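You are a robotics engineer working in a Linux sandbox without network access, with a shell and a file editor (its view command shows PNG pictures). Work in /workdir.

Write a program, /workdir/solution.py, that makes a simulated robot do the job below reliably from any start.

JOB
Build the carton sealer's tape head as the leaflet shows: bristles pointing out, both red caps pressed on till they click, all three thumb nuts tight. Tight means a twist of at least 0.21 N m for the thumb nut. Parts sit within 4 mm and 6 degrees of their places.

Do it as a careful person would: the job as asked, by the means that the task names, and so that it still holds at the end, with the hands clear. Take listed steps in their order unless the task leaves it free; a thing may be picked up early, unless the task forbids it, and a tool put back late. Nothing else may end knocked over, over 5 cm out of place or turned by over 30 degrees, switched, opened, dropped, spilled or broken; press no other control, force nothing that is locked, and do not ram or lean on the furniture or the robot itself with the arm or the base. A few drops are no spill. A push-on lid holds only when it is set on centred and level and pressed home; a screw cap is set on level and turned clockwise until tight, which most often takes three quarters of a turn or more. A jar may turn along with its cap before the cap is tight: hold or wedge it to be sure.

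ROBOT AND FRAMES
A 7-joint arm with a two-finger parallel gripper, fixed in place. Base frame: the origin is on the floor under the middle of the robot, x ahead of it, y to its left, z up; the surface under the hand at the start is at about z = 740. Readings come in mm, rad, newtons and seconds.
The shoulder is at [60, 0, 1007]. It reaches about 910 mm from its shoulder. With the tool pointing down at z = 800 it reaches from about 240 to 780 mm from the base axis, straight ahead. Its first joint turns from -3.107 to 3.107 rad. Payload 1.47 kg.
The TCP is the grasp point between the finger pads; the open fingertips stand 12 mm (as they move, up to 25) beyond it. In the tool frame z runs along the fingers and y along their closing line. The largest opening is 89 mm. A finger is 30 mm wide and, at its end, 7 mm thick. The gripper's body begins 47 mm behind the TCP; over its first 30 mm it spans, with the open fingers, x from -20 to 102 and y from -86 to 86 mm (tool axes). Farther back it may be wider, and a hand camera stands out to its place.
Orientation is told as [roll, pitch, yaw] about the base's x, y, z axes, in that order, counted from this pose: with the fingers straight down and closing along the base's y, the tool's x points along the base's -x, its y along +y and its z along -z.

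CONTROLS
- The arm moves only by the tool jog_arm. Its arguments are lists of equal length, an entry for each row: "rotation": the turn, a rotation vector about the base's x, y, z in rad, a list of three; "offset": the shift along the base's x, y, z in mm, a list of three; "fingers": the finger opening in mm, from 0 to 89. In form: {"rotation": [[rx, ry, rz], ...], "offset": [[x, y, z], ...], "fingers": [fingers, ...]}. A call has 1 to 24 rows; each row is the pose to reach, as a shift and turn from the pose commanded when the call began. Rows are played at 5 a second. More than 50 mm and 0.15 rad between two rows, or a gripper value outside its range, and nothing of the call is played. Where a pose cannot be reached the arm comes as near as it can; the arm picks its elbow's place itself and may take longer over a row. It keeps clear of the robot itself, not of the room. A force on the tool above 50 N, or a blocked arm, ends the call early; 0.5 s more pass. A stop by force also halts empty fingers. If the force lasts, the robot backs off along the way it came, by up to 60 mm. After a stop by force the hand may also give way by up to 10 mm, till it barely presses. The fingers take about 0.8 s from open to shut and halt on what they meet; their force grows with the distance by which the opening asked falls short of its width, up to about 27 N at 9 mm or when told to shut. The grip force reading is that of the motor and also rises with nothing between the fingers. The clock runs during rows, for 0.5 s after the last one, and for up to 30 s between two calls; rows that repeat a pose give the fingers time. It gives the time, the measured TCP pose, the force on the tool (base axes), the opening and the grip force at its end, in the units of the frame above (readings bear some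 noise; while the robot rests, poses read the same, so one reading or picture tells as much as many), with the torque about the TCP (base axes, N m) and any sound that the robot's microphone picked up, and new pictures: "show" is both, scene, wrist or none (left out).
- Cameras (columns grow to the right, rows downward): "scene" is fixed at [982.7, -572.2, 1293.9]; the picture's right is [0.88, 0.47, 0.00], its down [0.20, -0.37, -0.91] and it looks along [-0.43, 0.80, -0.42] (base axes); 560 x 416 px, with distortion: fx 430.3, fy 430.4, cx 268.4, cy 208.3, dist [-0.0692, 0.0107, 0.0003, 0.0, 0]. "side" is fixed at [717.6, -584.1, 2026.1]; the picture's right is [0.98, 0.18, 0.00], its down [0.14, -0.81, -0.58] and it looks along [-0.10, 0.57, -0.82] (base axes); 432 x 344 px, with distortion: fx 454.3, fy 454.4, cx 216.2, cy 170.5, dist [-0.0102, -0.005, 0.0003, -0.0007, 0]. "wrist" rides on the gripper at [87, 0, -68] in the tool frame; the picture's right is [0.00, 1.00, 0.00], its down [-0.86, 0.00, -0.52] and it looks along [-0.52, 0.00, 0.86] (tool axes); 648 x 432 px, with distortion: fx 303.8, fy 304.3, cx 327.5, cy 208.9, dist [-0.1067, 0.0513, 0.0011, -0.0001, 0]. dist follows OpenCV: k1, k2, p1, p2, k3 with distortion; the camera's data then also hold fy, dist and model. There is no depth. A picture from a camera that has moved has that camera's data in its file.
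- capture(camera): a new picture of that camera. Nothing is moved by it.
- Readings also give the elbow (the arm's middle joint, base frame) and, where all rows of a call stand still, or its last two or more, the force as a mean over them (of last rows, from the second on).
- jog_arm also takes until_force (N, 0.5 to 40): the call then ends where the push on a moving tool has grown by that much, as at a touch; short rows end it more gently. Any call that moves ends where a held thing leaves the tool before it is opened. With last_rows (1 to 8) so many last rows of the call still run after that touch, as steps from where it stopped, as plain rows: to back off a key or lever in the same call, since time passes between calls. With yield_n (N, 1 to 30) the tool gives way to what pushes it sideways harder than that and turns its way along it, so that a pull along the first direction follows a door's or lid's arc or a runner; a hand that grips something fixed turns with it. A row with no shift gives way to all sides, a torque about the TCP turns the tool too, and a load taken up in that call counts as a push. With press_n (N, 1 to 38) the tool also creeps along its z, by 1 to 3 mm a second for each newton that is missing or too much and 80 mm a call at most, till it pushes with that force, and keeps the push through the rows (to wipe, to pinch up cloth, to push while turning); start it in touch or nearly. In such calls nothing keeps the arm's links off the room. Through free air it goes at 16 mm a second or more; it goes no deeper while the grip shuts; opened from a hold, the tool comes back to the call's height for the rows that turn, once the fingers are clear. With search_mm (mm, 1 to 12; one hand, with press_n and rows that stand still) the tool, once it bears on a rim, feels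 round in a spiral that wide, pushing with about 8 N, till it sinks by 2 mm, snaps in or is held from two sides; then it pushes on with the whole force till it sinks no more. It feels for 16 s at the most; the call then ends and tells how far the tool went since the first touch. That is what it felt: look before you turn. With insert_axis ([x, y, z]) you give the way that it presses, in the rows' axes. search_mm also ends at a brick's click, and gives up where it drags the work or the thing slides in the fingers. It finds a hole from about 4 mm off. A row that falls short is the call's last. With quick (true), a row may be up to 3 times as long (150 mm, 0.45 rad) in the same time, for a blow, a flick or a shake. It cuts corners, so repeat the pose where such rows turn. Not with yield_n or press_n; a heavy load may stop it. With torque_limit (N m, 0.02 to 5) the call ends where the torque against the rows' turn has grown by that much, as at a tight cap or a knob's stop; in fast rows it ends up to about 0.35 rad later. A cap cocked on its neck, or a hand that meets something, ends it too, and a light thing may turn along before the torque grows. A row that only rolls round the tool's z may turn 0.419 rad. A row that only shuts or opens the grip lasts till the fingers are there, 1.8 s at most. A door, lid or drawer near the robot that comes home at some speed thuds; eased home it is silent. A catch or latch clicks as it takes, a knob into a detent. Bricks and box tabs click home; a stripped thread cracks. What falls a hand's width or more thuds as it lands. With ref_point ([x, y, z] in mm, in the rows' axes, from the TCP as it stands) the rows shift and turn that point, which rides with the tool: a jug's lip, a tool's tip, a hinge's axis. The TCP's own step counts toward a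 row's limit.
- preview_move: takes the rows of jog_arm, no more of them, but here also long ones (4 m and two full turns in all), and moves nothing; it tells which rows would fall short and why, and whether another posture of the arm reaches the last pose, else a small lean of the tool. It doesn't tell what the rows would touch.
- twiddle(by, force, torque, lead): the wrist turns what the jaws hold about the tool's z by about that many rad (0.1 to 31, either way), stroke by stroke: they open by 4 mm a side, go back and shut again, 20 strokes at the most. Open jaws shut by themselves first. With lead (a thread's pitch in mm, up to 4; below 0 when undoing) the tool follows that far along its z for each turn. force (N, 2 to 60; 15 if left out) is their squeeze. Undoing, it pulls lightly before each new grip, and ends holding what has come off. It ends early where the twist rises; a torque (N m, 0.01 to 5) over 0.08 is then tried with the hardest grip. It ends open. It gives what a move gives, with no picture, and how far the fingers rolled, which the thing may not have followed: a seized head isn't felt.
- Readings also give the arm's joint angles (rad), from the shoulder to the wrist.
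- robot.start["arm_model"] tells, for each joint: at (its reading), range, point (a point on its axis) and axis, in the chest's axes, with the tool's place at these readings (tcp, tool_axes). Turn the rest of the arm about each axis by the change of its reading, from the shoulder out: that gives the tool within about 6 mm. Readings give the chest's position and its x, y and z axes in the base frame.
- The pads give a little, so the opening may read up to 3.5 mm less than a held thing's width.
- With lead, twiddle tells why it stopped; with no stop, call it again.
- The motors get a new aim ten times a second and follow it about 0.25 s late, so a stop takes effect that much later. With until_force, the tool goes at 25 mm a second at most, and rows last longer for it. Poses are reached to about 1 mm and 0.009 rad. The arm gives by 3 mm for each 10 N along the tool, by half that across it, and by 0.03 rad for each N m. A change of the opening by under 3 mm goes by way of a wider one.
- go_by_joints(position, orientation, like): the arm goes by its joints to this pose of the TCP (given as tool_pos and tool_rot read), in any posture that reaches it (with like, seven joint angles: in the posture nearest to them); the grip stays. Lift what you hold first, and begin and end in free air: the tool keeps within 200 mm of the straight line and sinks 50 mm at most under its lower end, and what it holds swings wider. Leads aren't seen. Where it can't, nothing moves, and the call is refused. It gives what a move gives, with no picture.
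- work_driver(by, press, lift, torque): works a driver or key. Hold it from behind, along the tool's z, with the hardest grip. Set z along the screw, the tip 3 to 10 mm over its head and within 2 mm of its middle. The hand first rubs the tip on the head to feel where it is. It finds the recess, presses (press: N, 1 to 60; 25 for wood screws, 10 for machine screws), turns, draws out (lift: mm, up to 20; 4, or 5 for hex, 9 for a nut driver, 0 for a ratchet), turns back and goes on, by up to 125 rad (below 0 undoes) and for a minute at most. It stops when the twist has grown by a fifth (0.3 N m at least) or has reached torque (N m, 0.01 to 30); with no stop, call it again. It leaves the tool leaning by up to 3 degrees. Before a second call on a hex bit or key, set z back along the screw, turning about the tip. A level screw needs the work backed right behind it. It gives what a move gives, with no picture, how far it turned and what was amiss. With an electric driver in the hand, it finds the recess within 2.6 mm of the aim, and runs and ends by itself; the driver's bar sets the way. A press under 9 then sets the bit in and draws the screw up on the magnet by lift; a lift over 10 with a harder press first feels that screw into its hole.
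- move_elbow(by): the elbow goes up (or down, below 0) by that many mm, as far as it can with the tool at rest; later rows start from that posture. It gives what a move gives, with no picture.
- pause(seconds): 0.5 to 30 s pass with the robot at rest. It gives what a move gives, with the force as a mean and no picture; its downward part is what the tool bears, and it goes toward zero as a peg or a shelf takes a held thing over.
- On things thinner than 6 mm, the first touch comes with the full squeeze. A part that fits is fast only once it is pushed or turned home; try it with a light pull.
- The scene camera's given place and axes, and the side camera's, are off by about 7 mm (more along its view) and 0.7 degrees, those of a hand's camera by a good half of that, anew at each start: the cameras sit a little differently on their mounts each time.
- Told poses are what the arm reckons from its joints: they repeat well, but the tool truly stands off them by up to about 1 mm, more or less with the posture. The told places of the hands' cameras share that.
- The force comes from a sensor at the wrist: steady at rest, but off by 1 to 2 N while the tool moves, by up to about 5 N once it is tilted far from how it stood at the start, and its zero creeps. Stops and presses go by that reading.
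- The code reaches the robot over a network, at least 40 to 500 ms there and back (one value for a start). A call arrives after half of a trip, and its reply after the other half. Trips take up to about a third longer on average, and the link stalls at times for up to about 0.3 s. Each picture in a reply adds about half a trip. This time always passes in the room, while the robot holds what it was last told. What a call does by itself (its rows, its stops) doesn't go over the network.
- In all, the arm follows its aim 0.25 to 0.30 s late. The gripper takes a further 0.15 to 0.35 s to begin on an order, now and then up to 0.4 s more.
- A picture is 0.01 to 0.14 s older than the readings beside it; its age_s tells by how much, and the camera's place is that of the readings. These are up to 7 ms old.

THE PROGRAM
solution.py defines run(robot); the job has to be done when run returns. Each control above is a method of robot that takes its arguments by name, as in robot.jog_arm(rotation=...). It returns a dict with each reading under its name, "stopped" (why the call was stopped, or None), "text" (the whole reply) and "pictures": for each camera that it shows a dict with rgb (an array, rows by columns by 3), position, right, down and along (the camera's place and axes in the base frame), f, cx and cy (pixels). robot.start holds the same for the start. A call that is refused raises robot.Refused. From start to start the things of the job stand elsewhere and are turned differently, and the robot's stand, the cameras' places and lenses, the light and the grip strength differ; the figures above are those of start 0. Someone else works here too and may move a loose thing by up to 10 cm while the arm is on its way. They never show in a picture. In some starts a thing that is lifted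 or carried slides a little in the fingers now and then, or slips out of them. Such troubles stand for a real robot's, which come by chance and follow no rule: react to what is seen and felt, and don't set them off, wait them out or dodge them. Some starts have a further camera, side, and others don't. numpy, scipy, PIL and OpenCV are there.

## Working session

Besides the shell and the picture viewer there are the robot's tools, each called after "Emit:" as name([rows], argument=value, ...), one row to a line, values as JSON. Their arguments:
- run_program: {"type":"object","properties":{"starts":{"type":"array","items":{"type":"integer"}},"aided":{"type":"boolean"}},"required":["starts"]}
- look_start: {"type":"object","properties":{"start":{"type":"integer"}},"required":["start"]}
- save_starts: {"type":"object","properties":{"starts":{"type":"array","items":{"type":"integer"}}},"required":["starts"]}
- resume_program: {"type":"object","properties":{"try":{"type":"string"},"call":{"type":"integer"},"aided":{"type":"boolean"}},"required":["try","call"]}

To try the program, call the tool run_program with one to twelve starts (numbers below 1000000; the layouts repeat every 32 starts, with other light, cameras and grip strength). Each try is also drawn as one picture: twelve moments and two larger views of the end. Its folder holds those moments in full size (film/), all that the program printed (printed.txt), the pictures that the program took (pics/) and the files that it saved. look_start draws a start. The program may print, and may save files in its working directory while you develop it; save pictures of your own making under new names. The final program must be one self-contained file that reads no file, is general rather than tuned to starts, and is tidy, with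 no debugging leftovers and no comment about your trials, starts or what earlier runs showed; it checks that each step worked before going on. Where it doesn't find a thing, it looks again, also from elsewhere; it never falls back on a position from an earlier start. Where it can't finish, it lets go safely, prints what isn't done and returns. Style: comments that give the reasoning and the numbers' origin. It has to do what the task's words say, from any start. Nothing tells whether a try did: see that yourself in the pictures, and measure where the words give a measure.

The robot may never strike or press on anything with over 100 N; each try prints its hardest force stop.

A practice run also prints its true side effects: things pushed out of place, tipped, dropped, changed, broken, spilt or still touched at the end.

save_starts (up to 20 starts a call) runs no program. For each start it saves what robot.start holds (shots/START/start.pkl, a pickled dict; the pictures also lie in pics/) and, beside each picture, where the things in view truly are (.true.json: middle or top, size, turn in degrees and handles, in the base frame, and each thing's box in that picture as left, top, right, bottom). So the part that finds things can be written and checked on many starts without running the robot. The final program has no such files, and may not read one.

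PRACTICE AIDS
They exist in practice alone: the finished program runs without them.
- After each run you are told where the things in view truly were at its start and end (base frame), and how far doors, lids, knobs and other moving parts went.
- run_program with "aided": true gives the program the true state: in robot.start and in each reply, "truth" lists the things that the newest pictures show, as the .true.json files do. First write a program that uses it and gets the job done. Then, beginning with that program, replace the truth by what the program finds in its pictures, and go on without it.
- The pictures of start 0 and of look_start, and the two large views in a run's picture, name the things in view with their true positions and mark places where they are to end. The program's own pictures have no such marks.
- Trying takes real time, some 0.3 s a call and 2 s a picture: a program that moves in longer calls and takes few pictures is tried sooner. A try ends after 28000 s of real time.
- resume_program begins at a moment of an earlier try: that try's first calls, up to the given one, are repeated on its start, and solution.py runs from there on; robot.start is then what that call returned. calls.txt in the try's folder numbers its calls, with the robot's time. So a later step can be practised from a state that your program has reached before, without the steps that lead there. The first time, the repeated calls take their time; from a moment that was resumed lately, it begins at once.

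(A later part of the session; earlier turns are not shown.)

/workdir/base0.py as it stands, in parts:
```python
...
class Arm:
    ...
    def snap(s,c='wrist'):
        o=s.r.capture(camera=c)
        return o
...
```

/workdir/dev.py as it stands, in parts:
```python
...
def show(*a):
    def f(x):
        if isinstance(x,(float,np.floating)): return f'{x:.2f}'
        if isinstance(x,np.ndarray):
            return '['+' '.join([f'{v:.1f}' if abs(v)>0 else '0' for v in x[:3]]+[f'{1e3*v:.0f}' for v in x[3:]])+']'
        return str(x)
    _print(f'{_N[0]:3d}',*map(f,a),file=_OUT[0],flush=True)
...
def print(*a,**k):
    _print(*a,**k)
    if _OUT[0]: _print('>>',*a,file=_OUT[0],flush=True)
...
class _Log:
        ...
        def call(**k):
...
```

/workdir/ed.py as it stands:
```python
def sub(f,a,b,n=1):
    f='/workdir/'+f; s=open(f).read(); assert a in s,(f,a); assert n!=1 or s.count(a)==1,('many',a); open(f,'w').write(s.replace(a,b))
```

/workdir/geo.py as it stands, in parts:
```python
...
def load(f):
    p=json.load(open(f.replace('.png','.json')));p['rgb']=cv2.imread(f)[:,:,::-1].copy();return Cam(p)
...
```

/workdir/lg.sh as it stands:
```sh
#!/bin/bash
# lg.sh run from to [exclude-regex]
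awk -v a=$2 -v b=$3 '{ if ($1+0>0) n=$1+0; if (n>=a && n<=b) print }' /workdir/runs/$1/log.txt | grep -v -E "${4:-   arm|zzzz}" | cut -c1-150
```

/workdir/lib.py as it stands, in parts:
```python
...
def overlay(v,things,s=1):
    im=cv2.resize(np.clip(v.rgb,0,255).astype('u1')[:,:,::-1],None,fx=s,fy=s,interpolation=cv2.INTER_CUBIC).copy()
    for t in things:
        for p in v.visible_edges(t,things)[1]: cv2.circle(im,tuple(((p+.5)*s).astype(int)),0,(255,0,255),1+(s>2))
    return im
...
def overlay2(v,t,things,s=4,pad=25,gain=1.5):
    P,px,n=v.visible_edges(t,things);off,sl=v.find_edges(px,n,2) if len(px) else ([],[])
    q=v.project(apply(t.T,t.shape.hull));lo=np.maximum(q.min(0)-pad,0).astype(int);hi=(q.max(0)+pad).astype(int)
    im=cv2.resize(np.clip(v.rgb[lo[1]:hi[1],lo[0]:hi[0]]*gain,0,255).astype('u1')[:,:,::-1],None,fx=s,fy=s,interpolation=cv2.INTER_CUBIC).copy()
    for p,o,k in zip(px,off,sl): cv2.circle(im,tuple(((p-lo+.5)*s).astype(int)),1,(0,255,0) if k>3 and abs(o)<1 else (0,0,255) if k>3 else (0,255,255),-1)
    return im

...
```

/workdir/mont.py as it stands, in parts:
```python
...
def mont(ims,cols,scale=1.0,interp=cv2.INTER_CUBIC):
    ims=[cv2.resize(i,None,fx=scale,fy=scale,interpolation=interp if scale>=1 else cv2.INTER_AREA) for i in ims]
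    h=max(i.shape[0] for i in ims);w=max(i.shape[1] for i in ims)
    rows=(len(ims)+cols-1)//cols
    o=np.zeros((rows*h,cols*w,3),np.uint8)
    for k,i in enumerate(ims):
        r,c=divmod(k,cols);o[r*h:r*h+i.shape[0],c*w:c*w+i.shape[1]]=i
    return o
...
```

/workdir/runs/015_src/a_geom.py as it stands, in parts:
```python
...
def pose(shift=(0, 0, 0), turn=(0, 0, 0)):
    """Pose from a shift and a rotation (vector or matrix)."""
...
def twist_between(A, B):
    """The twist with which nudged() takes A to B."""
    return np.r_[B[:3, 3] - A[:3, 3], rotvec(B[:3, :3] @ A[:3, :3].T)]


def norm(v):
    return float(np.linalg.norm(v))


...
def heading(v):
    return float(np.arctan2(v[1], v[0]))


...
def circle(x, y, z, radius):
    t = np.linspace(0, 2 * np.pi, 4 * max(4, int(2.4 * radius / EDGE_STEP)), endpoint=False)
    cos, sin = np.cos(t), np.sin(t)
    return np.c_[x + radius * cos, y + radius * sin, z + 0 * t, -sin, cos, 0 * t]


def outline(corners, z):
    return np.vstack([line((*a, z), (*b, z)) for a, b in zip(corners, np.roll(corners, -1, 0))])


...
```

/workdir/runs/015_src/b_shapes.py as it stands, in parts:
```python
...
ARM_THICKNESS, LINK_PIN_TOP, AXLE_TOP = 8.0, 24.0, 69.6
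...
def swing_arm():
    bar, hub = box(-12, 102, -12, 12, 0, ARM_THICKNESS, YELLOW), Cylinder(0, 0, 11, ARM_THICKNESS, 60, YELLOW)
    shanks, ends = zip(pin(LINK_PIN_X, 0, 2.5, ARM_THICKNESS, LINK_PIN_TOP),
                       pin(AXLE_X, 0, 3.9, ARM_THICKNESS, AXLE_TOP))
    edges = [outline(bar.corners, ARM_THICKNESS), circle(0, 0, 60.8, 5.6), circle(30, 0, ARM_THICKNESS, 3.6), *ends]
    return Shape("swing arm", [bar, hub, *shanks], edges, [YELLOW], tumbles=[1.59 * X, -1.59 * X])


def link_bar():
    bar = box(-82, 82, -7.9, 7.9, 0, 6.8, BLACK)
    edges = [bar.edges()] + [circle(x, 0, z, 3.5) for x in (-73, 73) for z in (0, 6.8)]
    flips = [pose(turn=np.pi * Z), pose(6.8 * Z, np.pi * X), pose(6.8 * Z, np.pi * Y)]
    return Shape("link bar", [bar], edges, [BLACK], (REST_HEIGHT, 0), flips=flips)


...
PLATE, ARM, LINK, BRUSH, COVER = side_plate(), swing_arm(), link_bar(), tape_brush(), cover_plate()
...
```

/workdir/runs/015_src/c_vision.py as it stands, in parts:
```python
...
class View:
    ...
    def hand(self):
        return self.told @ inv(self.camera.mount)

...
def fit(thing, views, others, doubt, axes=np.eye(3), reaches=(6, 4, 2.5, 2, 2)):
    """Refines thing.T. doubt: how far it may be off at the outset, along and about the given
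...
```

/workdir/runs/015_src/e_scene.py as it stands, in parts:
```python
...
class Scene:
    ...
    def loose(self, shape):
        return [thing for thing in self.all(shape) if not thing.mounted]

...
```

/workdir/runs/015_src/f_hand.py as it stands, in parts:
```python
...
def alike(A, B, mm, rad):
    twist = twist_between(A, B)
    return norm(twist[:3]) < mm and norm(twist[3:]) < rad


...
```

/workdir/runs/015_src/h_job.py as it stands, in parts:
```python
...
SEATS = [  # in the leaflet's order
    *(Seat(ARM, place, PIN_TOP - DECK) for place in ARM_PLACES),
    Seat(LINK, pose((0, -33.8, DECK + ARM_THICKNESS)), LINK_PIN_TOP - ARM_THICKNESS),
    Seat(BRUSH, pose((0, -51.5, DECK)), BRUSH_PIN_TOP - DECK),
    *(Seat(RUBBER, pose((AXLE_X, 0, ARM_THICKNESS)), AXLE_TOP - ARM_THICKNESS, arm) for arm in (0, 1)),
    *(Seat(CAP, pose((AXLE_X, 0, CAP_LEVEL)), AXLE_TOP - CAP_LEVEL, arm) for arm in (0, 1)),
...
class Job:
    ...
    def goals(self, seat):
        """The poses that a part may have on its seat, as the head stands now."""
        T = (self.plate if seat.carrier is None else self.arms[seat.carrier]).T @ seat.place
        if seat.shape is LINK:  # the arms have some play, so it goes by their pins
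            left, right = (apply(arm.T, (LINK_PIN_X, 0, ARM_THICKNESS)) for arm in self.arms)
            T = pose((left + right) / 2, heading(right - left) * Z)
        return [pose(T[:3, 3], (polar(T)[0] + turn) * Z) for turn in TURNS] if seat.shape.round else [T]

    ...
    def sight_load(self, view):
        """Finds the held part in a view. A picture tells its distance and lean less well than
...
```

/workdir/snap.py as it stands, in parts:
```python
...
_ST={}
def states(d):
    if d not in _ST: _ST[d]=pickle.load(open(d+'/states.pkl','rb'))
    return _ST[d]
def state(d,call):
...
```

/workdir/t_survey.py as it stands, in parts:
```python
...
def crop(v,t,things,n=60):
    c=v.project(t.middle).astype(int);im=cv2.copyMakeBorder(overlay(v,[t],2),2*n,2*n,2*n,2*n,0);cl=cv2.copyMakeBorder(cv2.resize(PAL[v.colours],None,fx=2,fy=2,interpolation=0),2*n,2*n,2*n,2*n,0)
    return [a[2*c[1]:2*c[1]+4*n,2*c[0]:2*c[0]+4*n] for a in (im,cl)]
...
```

View /tmp/a.png

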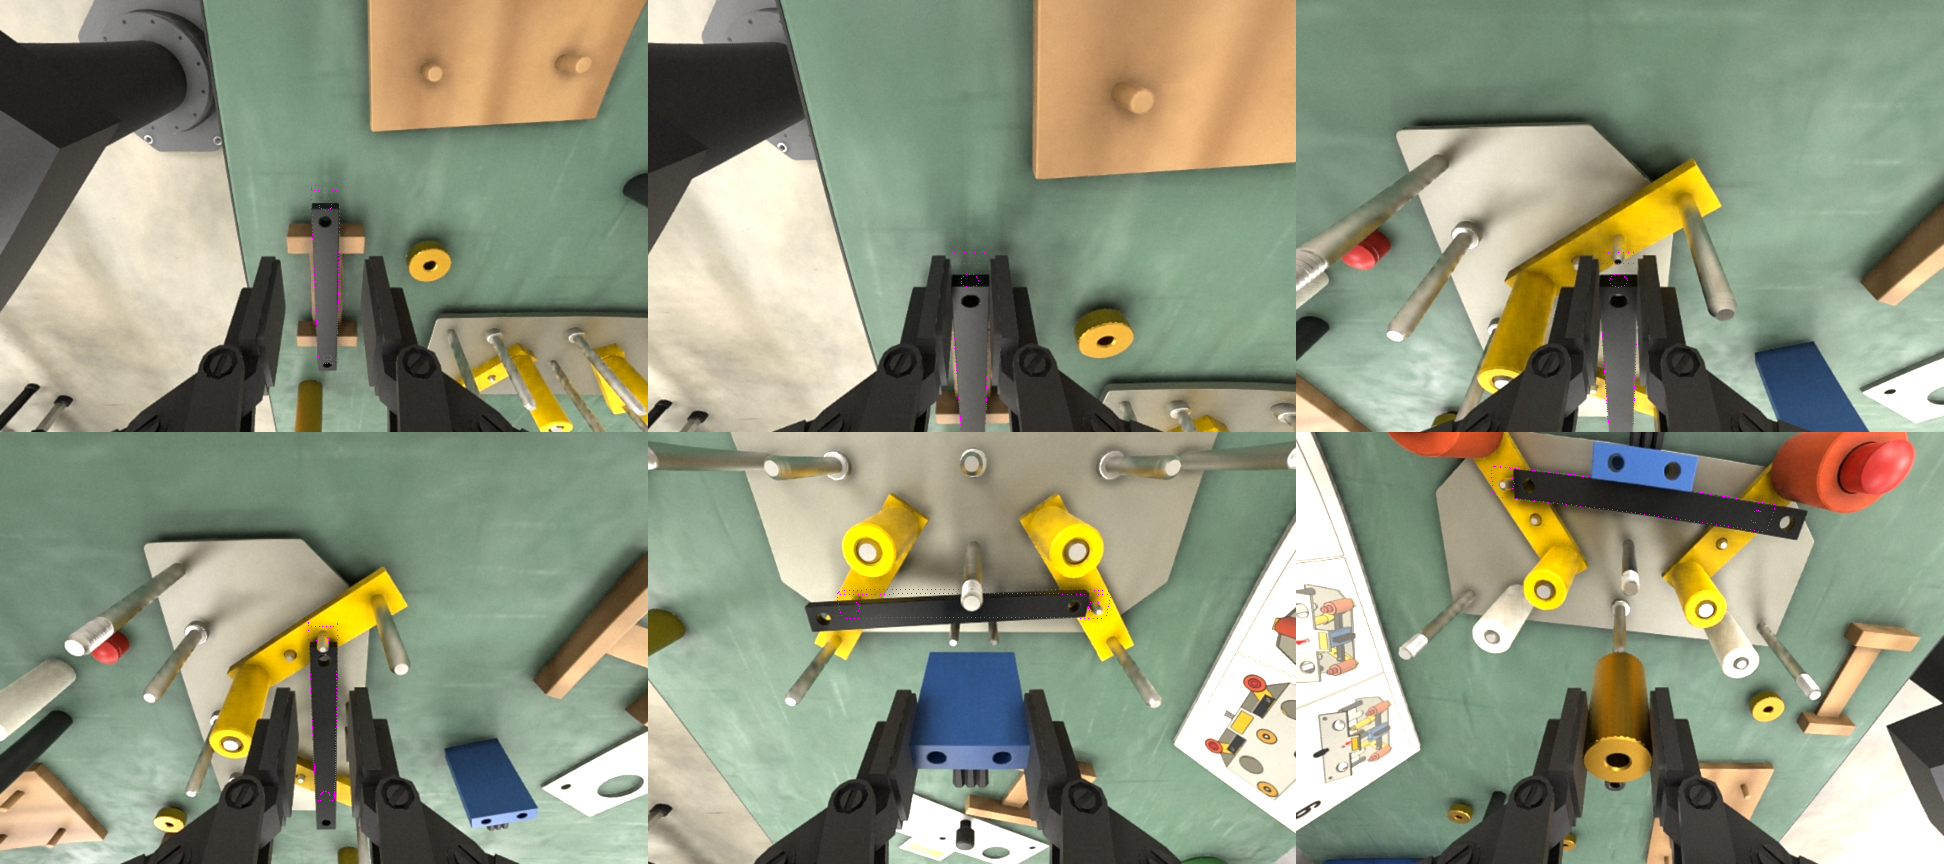

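```bash
cd /workdir && export OMP_NUM_THREADS=1 OPENBLAS_NUM_THREADS=1; cat > t_scores.py <<'E'
import sys,collections
R=collections.defaultdict(list)
for d in sys.argv[1:]:
    for l in open(d+'/log.txt'):
        w=l.split()
        if w[1]=='plan': n=w[2]
        if w[1] in('seated','gripped','held'): R[w[1],n].append((float(w[3 if w[1]=='seated' else 2]),d[7]+d.split('start')[1].rjust(3,'_')+':'+w[0]+('F' if w[2]=='False' else '')))
for k in sorted(R):
    if k[0]!='held': print(k,len(R[k]),'med',sorted(R[k])[len(R[k])//2][0],' '.join(f'{s}@{c}' for s,c in sorted(R[k])[:6]))
E
python3 t_scores.py runs/01[45]_start*
```

```text
('gripped', 'black') 68 med 0.98 0.83@5_65:254 0.83@5_87:276 0.85@4_61:221 0.88@4_49:248 0.91@4_53:294 0.93@4_50:269
('gripped', 'brass') 22 med 1.0 0.9@5_65:239 0.92@4_53:241 0.94@5_68:211 0.96@5_64:200 0.97@4_49:199 0.97@4_63:193
('gripped', 'cover') 27 med 0.99 0.93@4_53:313 0.95@5_90:283 0.96@4_59:355 0.97@5_57:257 0.97@5_59:259 0.97@5_65:318
('gripped', 'link') 27 med 0.9 0.65@4_60:73 0.69@4_53:71 0.74@5_76:69 0.77@4_57:116 0.77@4_57:189 0.78@4_57:262
('gripped', 'orange') 49 med 0.89 0.79@4_56:104 0.79@5_68:136 0.8@5_90:138 0.81@5_65:106 0.81@5_65:121 0.83@5_68:104
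('gripped', 'red') 50 med 0.97 0.83@4_56:136 0.84@4_50:163 0.87@4_56:151 0.87@5_64:154 0.87@5_67:133 0.9@4_49:152
('gripped', 'swing') 51 med 0.88 0.72@5_69:54 0.82@4_52:55 0.84@5_59:54 0.84@5_69:79 0.84@5_76:39 0.85@4_53:39
('gripped', 'tape') 23 med 0.88 0.78@4_56:89 0.78@5_64:94 0.81@4_52:88 0.81@5_78:85 0.84@5_65:91 0.86@5_68:89
('gripped', 'thumb') 75 med 0.95 0.64@5_57:352 0.67@5_57:368 0.83@5_57:383 0.87@4_56:276 0.89@4_63:282 0.89@5_87:320
('gripped', 'white') 47 med 0.89 0.72@5_68:181 0.74@4_61:176 0.75@5_64:185 0.75@5_65:151 0.75@5_65:193 0.78@5_57:162
('seated', 'black') 66 med 0.96 0.81@4_50:262 0.82@5_59:234 0.86@5_69:282 0.87@5_57:237 0.87@5_69:316 0.89@5_57:252F
('seated', 'brass') 22 med 0.93 0.83@4_60:215 0.83@4_61:201 0.85@4_50:247 0.86@4_63:203 0.87@5_59:204 0.89@4_56:207
('seated', 'cover') 22 med 0.99 0.72@5_68:298 0.97@5_59:269 0.98@4_60:291 0.98@5_65:328 0.99@4_40:274 0.99@4_49:275
('seated', 'link') 23 med 0.96 0.79@5_76:79 0.9@4_50:96 0.9@4_56:84 0.91@4_63:79 0.94@5_59:80 0.94@5_65:86
('seated', 'orange') 46 med 0.94 0.88@5_76:119 0.9@5_64:119 0.91@4_50:126 0.91@4_52:114 0.91@4_53:174 0.91@5_59:125
('seated', 'red') 46 med 0.9 0.62@4_50:187 0.65@4_61:141 0.67@4_56:161 0.69@4_50:202 0.71@4_60:144 0.79@5_87:171
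('seated', 'swing') 50 med 0.93 0.46@5_69:64F 0.5@5_69:66F 0.87@5_65:49 0.9@5_64:51 0.9@5_64:66 0.9@5_66:67
('seated', 'tape') 23 med 0.94 0.83@5_65:101 0.87@4_59:95 0.88@4_56:99 0.88@5_78:95 0.89@5_64:104 0.89@5_87:95
('seated', 'thumb') 67 med 0.92 0.61@4_52:319F 0.82@5_65:399 0.82@5_68:321 0.83@4_52:321F 0.84@5_65:351 0.85@4_53:352
('seated', 'white') 45 med 0.96 0.84@4_50:217 0.86@4_56:177 0.86@4_63:173 0.87@4_53:219 0.89@4_52:193 0.89@5_64:179
```

```bash
cd /workdir && ./lg.sh 015_start69 50 135 "   arm|plate|found: \[\]"; echo; ./lg.sh 015_start57 296 392 "   arm|plate|found: \[\]|error|held"
```

```text
 51 close look True [1.0 -0.5 -0.0 0 -0 9]
 51 plan swing  0 True [-0.1 780.8 800.8 219 -378 525] [0.3 588.0 808.0 413 163 1945] 40 30.00 7.22
 53 shut 22.10 22 27.70 [-0.2 -0.4 0.7]
 54 gripped 0.72 [0.2 -0.1 -0.2 -1 -4 7]
 57   held 0.67 [-0.2 -0.0 -0.1 -4 2 2]
 57   SLID 0.76 [-2.2 0.2 1.7 43 10 -103]
 57  error [-0.4 1.0 -12.3 -10 -3 -112]
 59   held 0.75 [-0.0 0.0 -0.0 1 0 4]
 59  error [-0.3 0.1 0.1 1 -1 3]
 60 entry True -5.00 [1.6 -0.9 -0.9]
 61 down 11.34 [-0.3 -0.9 0.3] stopped in row 12: the force on the tool
 64 seated False 0.46 [-0.3 -0.2 0.2 3 3 -3]
 66 seated False 0.50 [-0.5 -0.3 0.1 3 -9 16]
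 67   on pin? [0.54, 0.54, 0.67, 0.87, 0.85, 0.66, 0.53, 0.45, 0.46, 0.44, 0.3, 0.34, 0.36, 0.28, 0.29, 0.27, 0.32]
 67 TROUBLE [0.3 594.1 928.6 419 127 -544] 178.40
>> swing arm: it is not on its seat
 76 close look True [-0.4 0.1 0.0 -0 0 -2]
 76 plan swing  0 True [0.3 586.5 819.9 12 -9 -785] [0.3 587.8 808.8 10 -1 -692] 40 13.67 9.19
 78 shut 22.10 22 27.80 [0 1.0 -0.1]
 79 gripped 0.84 [-0.3 -0.8 0.7 -10 8 7]
 82   held 0.87 [-0.1 -0.1 -0.1 1 -1 -4]
 82  error [-0.4 -0.7 -16.3 -5 -7 -8]
 84   held 0.88 [0.0 -0.0 -0.0 0 -1 -0]
 84  error [0.3 0.1 -0.1 -4 0 0]
 85 entry True -5.00 [-0.3 -0.1 -1.2]
 86 down 0.40 [-2.5 -0.5 2.6] 
 89 seated True 0.91 [0.6 0.1 0.1 -2 1 -3]
 89 == link bar 223
 91 close look True [0.4 -0.4 -0.0 -0 -0 -6]
 91 plan link b 0 True [0.0 474.2 781.6 0 0 -914] [0.3 556.8 781.5 -0 -0 -1126] 33.80 2.86 2.94
 93 shut 16.00 15.80 28.20 [-0.3 0 0.2]
 94 gripped 0.94 [-0.4 -0.2 -0.1 0 -0 1]
 97   held 0.95 [-0.0 -0.0 0.0 0 1 1]
 97  error [0.1 -0.3 -16.1 -3 3 0]
 99   held 0.99 [-0.0 0.1 0.1 0 1 -2]
 99  error [0.3 -0.2 -0.1 -2 3 -1]
100 entry True -5.00 [-0.3 0.4 -0.9]
101 down 5.00 [-0.5 0.3 -0.5] 
104 seated True 0.96 [0.1 0.4 -0.4 3 3 1]
104 == tape brush 250
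106 close look True [0.0 -0.2 -0.0 0 0 -12]
106 plan tape b 0 True [0.1 667.5 798.5 0 0 1118] [0.4 506.8 806.4 3 2 -1280] 32 30.00 7.40
108 shut 0.00 14 22.40 [-0.3 0.3 -0.4]
108 TROUBLE [0.1 667.5 798.5 0 0 1118] 268.60
>> tape brush: the fingers shut to 0 mm, not 14
116   gone: tape brush [742.0 94.0 770.0] 0.00
116   on pin? [0.35, 0.36, 0.36, 0.42, 0.33, 0.31, 0.3, 0.3, 0.32]

297 close look True [0.6 -0.0 -0.0 0 0 -0]
297 plan thumb  0 True [1.3 603.3 770.8 -0 0 -524] [0.6 588.5 844.8 0 -0 -0] 47.20 22.07 4.16
299 shut 29.30 29.20 28.00 [0.1 0.3 0.4]
300 gripped 0.99 [0.3 -0.6 0.0 -0 1 0]
302 SOUND heard thud
302 TROUBLE [0.8 593.0 898.7 -0 3 -182] 982.80
310   found: [('thumb n', 349, 521, 746, 3.09, 0.88)]
312 close look True [0.6 0.8 -0.0 0 0 -0]
312 plan thumb  0 False [1.5 731.9 771.2 -0 -209 0] [0.3 445.6 771.2 209 -4 1551] 47.20 30.00 30.00
315 shut 29.50 29.20 27.70 [0.4 0.2 0.3]
316 gripped 0.97 [-0.3 -0.2 -0.0 0 0 -0]
322 set down [0 0 -0.5 -0 -0 -0] 
326 close look True [0.0 -0.0 -0.0 0 0 -0]
326 plan thumb  0 True [0.3 445.6 770.8 0 0 524] [0.6 588.5 844.8 0 0 0] 47.20 30.00 4.16
328 shut 29.30 29.20 28.10 [0.1 0.1 0.1]
329 gripped 0.97 [0.4 -0.0 0.1 -1 0 0]
335 entry True -5.00 [0 0.2 -0.3]
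336 down 8.36 [0 0.1 0.3] stopped in row 3: the force on the tool 
337 twiddle [0.4 -0.3 5.4 -8 5 88] 19.02 
339 twiddle [0.7 -0.1 2.2 -12 1 -99] 15.53 
341 twiddle [-0.3 -1.1 1.7 1 -4 81] 3.37 the twist at the wrist rose to the torque asked for
>> thumb nut: stands up to 0.29 N m
347 seated True 0.88 [-0.1 0.1 0.3 0 -2 0]
347 == thumb nut 1247
349 close look True [0.0 -0.7 0.0 -0 0 -72]
349 plan thumb  1 False [1.1 592.2 767.5 -18 391 -5] [-0.1 587.8 764.8 77 -1132 68] 47.20 6.58 6.79
351 shut 30.00 29.20 27.70 [-1.0 0.8 0.8]
352 gripped 0.64 [0.0 -0.6 0.4 -2 2 -1]
358 set down [0 0 -0.5 0 -0 0] 
362 close look True [-0.0 1.7 -0.0 0 0 -95]
362 plan thumb  0 False [-0.1 609.2 773.0 0 0 -1602] [0.2 493.9 773.0 -0 0 1154] 32.75 30.00 30.00
367 shut 15.30 14.75 27.70 [-0.1 0.3 0.1]
368 gripped 0.67 [0.5 0.3 0.0 0 1 -66]
370 TROUBLE [0.0 556.5 800.2 -3 -2 -319] 1384.50
378   found: [('thumb n', 642, -5, 754, 1.57, 0.87)]
380 close look True [0.3 -1.1 0.0 0 -0 37]
380 plan thumb  1 False [0.0 595.6 769.9 -305 312 774] [-0.0 577.0 766.0 47 -1133 42] 47.20 30.00 8.01
382 shut 28.80 29.20 27.90 [-0.5 0.8 0.6]
383 gripped 0.83 [0.5 -0.2 0.1 -0 0 21]
388 set down [0 -0.0 -0.5 -0 -0 0] 
```

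```bash
cd /workdir && export OMP_NUM_THREADS=1 OPENBLAS_NUM_THREADS=1 && cat > ov.py <<'E'
"""ov.py cols [x0,y0,x1,y1,scale] rundir call... : wrist pictures with the model (state after the picture)"""
from snap import *
O=[];crop=(0,0,648,432,1)
for a in sys.argv[2:]:
    if a.startswith('runs'): d=a;ks=sorted(states(d))
    elif ',' in a: crop=eval(a)
    else:
        c=int(a);j,V=state(d,c);v=V[c];j2=state(d,ks[min(ks.index(c)+1,len(ks)-1)])[0]
        if j2.load: j=j2
        if j.load: j.load.T=v.hand@j.held
        v.rgb*=1.3;s=crop[4];im=overlay(v,j.scene.things,s)[crop[1]*s:crop[3]*s,crop[0]*s:crop[2]*s].copy()
        O.append(cv2.putText(im,a,(3,15),0,.5,(255,255,0)))
cv2.imwrite('/tmp/a.png',mont(O,int(sys.argv[1])))
E
python3 ov.py 3 160,130,490,432,2 runs/015_start69 54 57 59 runs/014_start60 73 runs/014_start53 71 runs/015_start57 352
```

```text
(no output)
```

View /tmp/a.png

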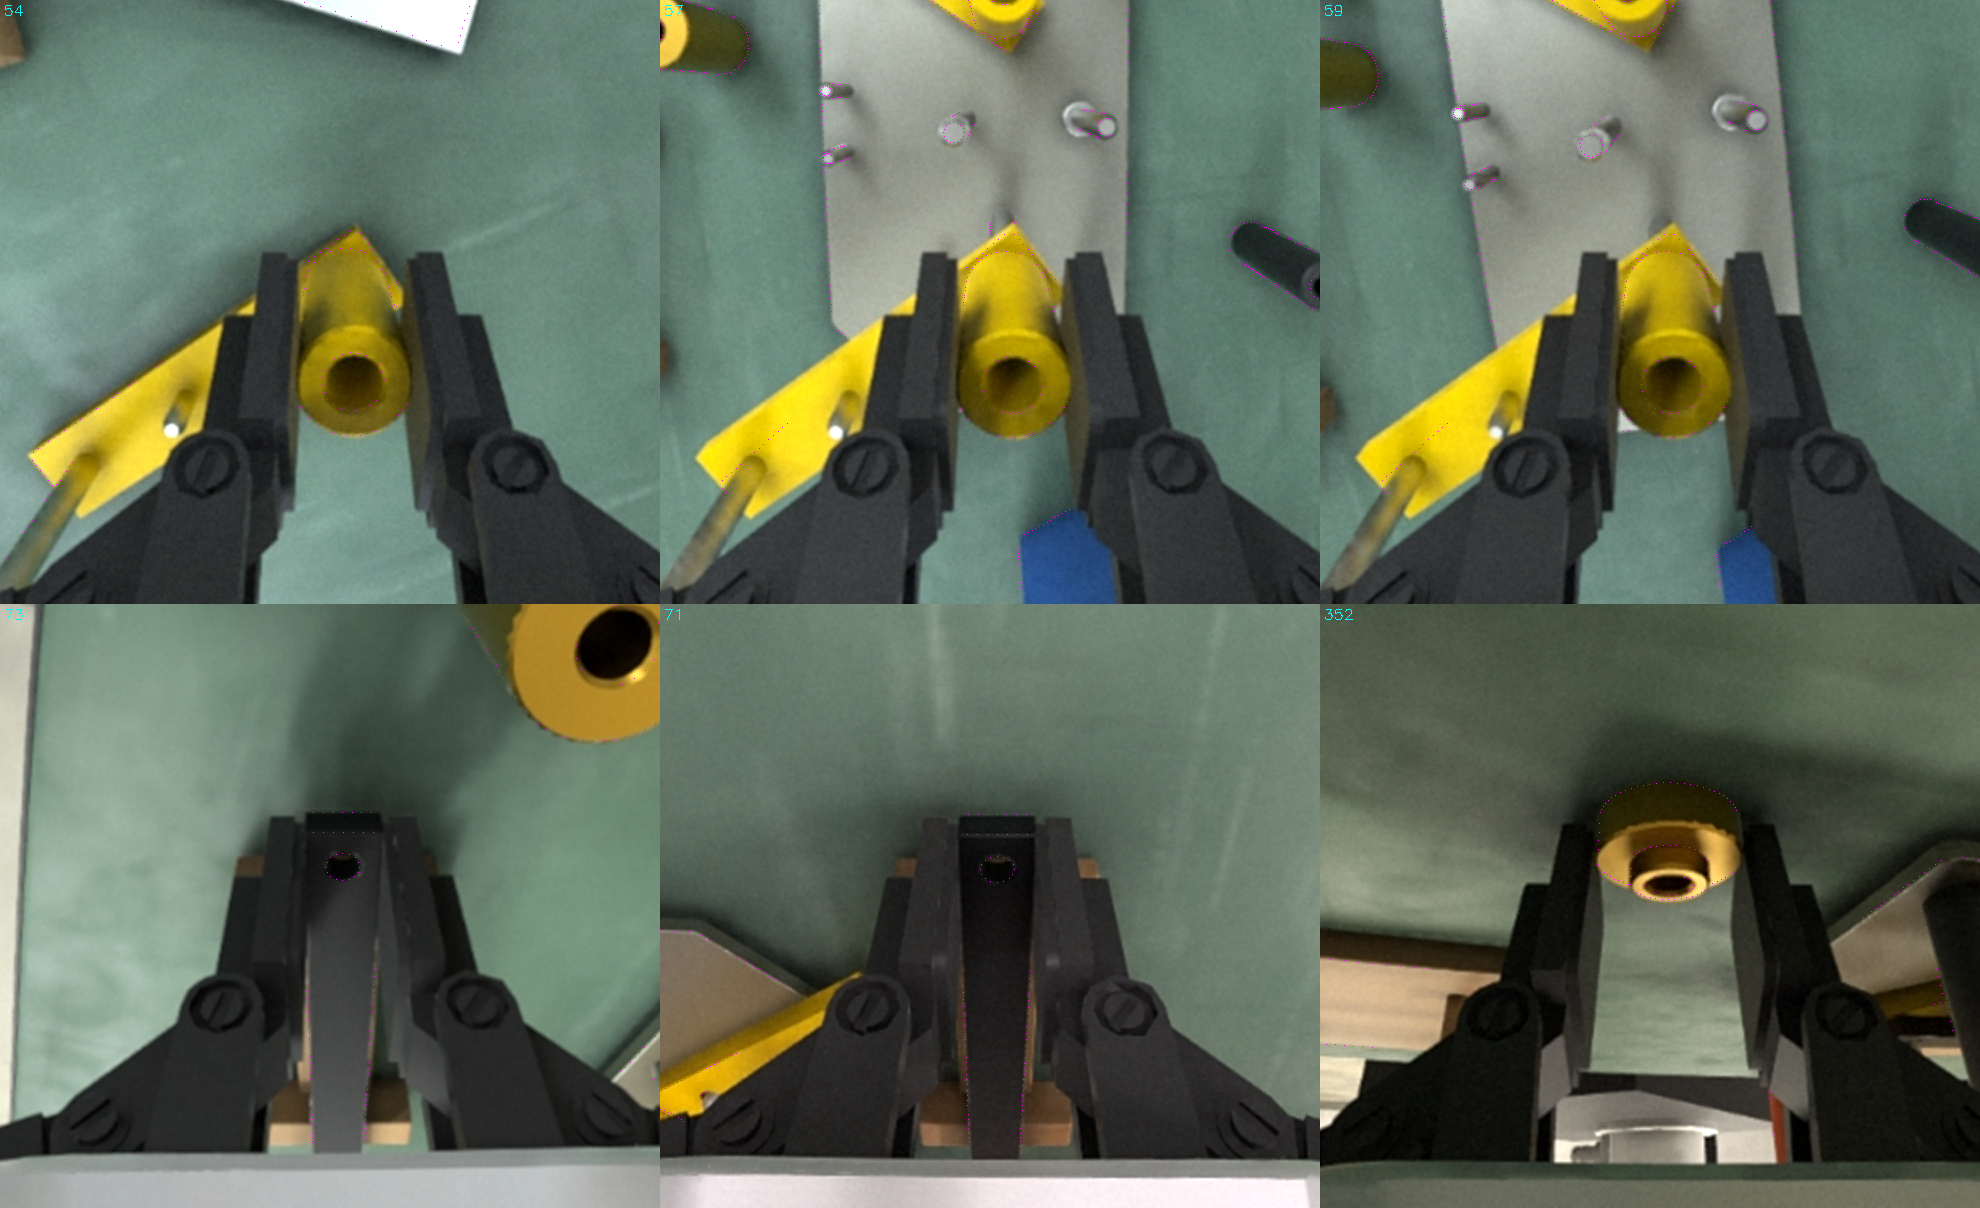

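```bash
cd /workdir && export OMP_NUM_THREADS=1 OPENBLAS_NUM_THREADS=1 && cat > t_edges.py <<'E'
"""t_edges.py word rundirs: refits logged events of one shape with the present model; also from displaced poses"""
from snap import *
import collections,snap
R=collections.defaultdict(list)
for d in sys.argv[2:]:
    snap._ST.clear()
    if d.endswith('014_start57'): continue
    for l in open(d+'/log.txt'):
        w=l.split()
        if w[1]=='plan': n=w[2]
        if w[1]=='==': si=(si+1 if int(w[0])>45 and 'si' in dir() and not(w[2]=='swing' and si>1) else 0)
        if w[1] in('seated','gripped','held') and n==sys.argv[1]:
            c=int(w[0]);j,V=state(d,c);v=V[c];S=j.scene
            if w[1]=='held': t=j.load;t.T=v.hand@j.held;a=((0.2,0.2,0.2,.004,.004,.01),v.hand[:3,:3])
            else:
                t=min(S.loose(SEATS[si].shape),key=lambda t:norm(t.middle-v.hand[:3,3]))
                if w[1]=='seated': t.T=j.goals(SEATS[si])[0]
                a=((1,1,1,.01,.01,.05) if w[1]=='seated' else (2,2,.3,.006,.006,.05),)
            T=t.T;s=fit(t,[v],S.things,*a);tw=twist_between(T,t.T);T=t.T;wrong=[]
            for D in ([pose(k*X) for k in(-11,-7,7,11)]+[pose(10*Z)] if t.shape is LINK else [pose(turn=k*Z) for k in (-.2,-.1,.1,.2)]+[pose(11*Z)]):
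                t.T=T@D;s2=fit(t,[v],S.things,*a)
                if not alike(T,t.T,2.5,.05): wrong.append(s2)
            R[w[1]].append((s,float(w[3 if w[1]=='seated' else 2]),max(wrong,default=0),norm(tw[:3]),norm(tw[3:])*1e3,d[7]+'_'+d.split('start')[1]+':'+w[0]))
for k,v in R.items():
    A=np.array([r[:5] for r in v]);print(k,len(v),'median new/old/wrong/mm/mrad',np.median(A,0),'max',A.max(0)[2:]);print('   low',[(round(float(r[0]),2),round(float(r[2]),2),r[5]) for r in sorted(v)[:7]])
E
python3 t_edges.py swing runs/01[45]_start* > /tmp/p1.txt 2>&1 & python3 t_edges.py link runs/01[45]_start*; wait; cat /tmp/p1.txt
python3 - <<'E'
from ed import sub
sub('src/b_shapes.py','edges = [outline(bar.corners, ARM_THICKNESS), circle(0, 0, 60.8','edges = [bar.edges(), circle(0, 0, 60.8')
sub('src/b_shapes.py','''    edges = [bar.edges()] + [circle(x, 0, z, 3.5) for x in (-73, 73) for z in (0, 6.8)]
''','''    # Its long edges fit however far it is shifted along them, so they must not outvote its ends and holes.
    lengthwise = np.abs(bar.edges()[:, 3]) > 0.5
    edges = [bar.edges()[~lengthwise], bar.edges()[lengthwise][::4]]
    edges += [circle(x, 0, z, 3.5) for x in (-73, 73) for z in (0, 6.8)]
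''')
E
echo NEW; python3 t_edges.py swing runs/01[45]_start* > /tmp/p1.txt 2>&1 & python3 t_edges.py link runs/01[45]_start*; wait; cat /tmp/p1.txt
```

```text
gripped 24 median new/old/wrong/mm/mrad [0.91 0.91 0.8  0.55 2.51] max [ 0.97  1.15 13.  ]
   low [(0.74, 0.97, '5_76:69'), (0.83, 0.58, '4_60:73'), (0.86, 0.76, '4_56:74'), (0.88, 0.82, '5_64:75'), (0.88, 0.76, '4_54:101'), (0.88, 0.8, '5_59:69'), (0.89, 0.72, '4_53:71')]
held 50 median new/old/wrong/mm/mrad [0.93 0.92 0.78 0.06 0.9 ] max [1.   0.2  4.95]
   low [(0.77, 1.0, '5_76:72'), (0.79, 1.0, '5_76:74'), (0.88, 0.78, '5_64:83'), (0.88, 0.75, '5_65:79'), (0.89, 0.84, '5_90:80'), (0.89, 0.77, '4_50:91'), (0.9, 0.74, '4_56:79')]
seated 23 median new/old/wrong/mm/mrad [0.97 0.96 0.89 0.57 4.14] max [0.96 1.25 9.94]
   low [(0.79, 0.83, '5_76:79'), (0.9, 0.89, '4_56:84'), (0.9, 0.78, '4_50:96'), (0.91, 0.79, '4_63:79'), (0.94, 0.85, '4_59:80'), (0.94, 0.85, '5_59:80'), (0.95, 0.89, '5_65:86')]
gripped 49 median new/old/wrong/mm/mrad [0.88 0.88 0.46 0.54 3.79] max [ 0.62  1.17 14.44]
   low [(0.72, 0.59, '5_69:54'), (0.82, 0.47, '4_52:55'), (0.84, 0.4, '5_59:54'), (0.84, 0.43, '5_69:79'), (0.84, 0.56, '5_76:39'), (0.85, 0.36, '4_60:40'), (0.85, 0.42, '4_53:39')]
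held 102 median new/old/wrong/mm/mrad [0.89 0.89 0.45 0.12 1.37] max [ 0.76  0.28 11.59]
   low [(0.67, 0.71, '5_69:57'), (0.75, 0.76, '5_69:59'), (0.81, 0.47, '5_64:59'), (0.82, 0.5, '5_64:61'), (0.83, 0.37, '5_65:59'), (0.83, 0.35, '5_65:42'), (0.84, 0.4, '4_56:64')]
seated 48 median new/old/wrong/mm/mrad [0.93 0.93 0.53 0.48 4.59] max [ 0.73  0.74 19.89]
   low [(0.47, 0.73, '5_69:64'), (0.5, 0.65, '5_69:66'), (0.87, 0.47, '5_65:49'), (0.89, 0.53, '5_64:66'), (0.89, 0.55, '5_64:51'), (0.9, 0.52, '5_66:67'), (0.9, 0.5, '5_76:64')]
NEW
gripped 24 median new/old/wrong/mm/mrad [0.87 0.91 0.62 0.46 1.79] max [ 0.93  1.1  12.23]
   low [(0.47, 0.93, '5_76:69'), (0.72, 0.61, '4_56:74'), (0.81, 0.51, '4_52:73'), (0.81, 0.71, '5_90:77'), (0.81, 0.62, '5_64:75'), (0.83, 0.53, '4_49:69'), (0.83, 0.6, '4_50:69')]
held 50 median new/old/wrong/mm/mrad [0.87 0.92 0.57 0.03 0.96] max [1.   0.2  4.71]
   low [(0.56, 1.0, '5_76:72'), (0.58, 1.0, '5_76:74'), (0.78, 0.68, '5_90:80'), (0.79, 0.53, '5_65:79'), (0.79, 0.54, '5_65:81'), (0.79, 0.55, '4_50:91'), (0.81, 0.59, '5_90:82')]
seated 23 median new/old/wrong/mm/mrad [0.95 0.96 0.74 0.57 4.8 ] max [0.89 1.01 9.43]
   low [(0.63, 0.63, '5_76:79'), (0.78, 0.7, '4_56:84'), (0.86, 0.59, '4_50:96'), (0.92, 0.69, '4_63:79'), (0.92, 0.79, '4_40:80'), (0.92, 0.82, '5_68:84'), (0.92, 0.89, '5_67:81')]
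gripped 49 median new/old/wrong/mm/mrad [0.9  0.88 0.44 0.64 4.37] max [ 0.58  1.34 13.52]
   low [(0.74, 0.56, '5_69:54'), (0.86, 0.39, '5_69:79'), (0.86, 0.38, '4_56:39'), (0.87, 0.52, '5_76:39'), (0.87, 0.45, '4_52:55'), (0.87, 0.36, '5_65:39'), (0.87, 0.42, '4_53:39')]
held 102 median new/old/wrong/mm/mrad [0.91 0.89 0.41 0.18 1.53] max [ 0.77  0.36 15.4 ]
   low [(0.6, 0.69, '5_69:57'), (0.61, 0.77, '5_69:59'), (0.85, 0.45, '5_64:59'), (0.85, 0.46, '5_64:61'), (0.85, 0.32, '5_65:42'), (0.86, 0.39, '4_59:57'), (0.86, 0.36, '4_50:59')]
seated 48 median new/old/wrong/mm/mrad [0.93 0.93 0.52 0.46 4.53] max [ 0.75  0.75 18.72]
   low [(0.43, 0.75, '5_69:64'), (0.49, 0.63, '5_69:66'), (0.86, 0.45, '5_65:49'), (0.89, 0.56, '5_64:51'), (0.89, 0.53, '5_64:66'), (0.9, 0.51, '5_66:67'), (0.9, 0.5, '5_76:64')]
```

```bash
cd /workdir && export OMP_NUM_THREADS=1 OPENBLAS_NUM_THREADS=1 && cat > /tmp/t5.py <<'E'
import sys;sys.path.insert(0,'/workdir')
from snap import *
lib._OUT[0]=sys.stdout
d='runs/015_start69';O=[]
for c in (51,54):
    j,V=state(d,c);v=V[c];t=j.scene.loose(ARM)[0];T=t.T
    s=fit(t,[v],j.scene.things,(2,2,.3,.006,.006,.05));lib.show(c,s,twist_between(T,t.T),t.middle,np.degrees(heading(t.T[:,0])));O.append(overlay2(v,t,j.scene.things,3,gain=1.2))
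    s=fit(t,[v],j.scene.things,(5,5,5,.1,.1,.1),reaches=(10,8,6,4,3,2,2));lib.show(c,s,twist_between(T,t.T))
O.append(overlay2(v,t,j.scene.things,3,gain=1.2))
j,V=state(d,57);j.sight_load(V[57]);O.append(overlay2(V[57],j.load,j.scene.things,3,gain=1.2))
H=max(o.shape[0] for o in O);W=max(o.shape[1] for o in O)
cv2.imwrite('/tmp/a.png',mont([cv2.copyMakeBorder(o,0,H-o.shape[0],0,W-o.shape[1],0) for o in O],2))
E
python3 /tmp/t5.py
```

```text
  0 51 0.94 [0.8 -0.5 -0.3 3 -2 7] [798.1 -75.9 773.9] 147.82
  0 51 0.93 [0.6 -0.5 -1.2 7 1 5]
  0 54 0.74 [-0.3 -0.4 -0.4 -3 -3 2] [797.8 -76.2 773.6] 148.07
  0 54 0.79 [-1.0 -0.6 -1.9 1 3 -3]
  0   held 0.60 [-0.3 0.1 -0.1 -1 1 -15]
  0   SLID 0.78 [-2.1 -0.1 1.8 10 15 -10]
```

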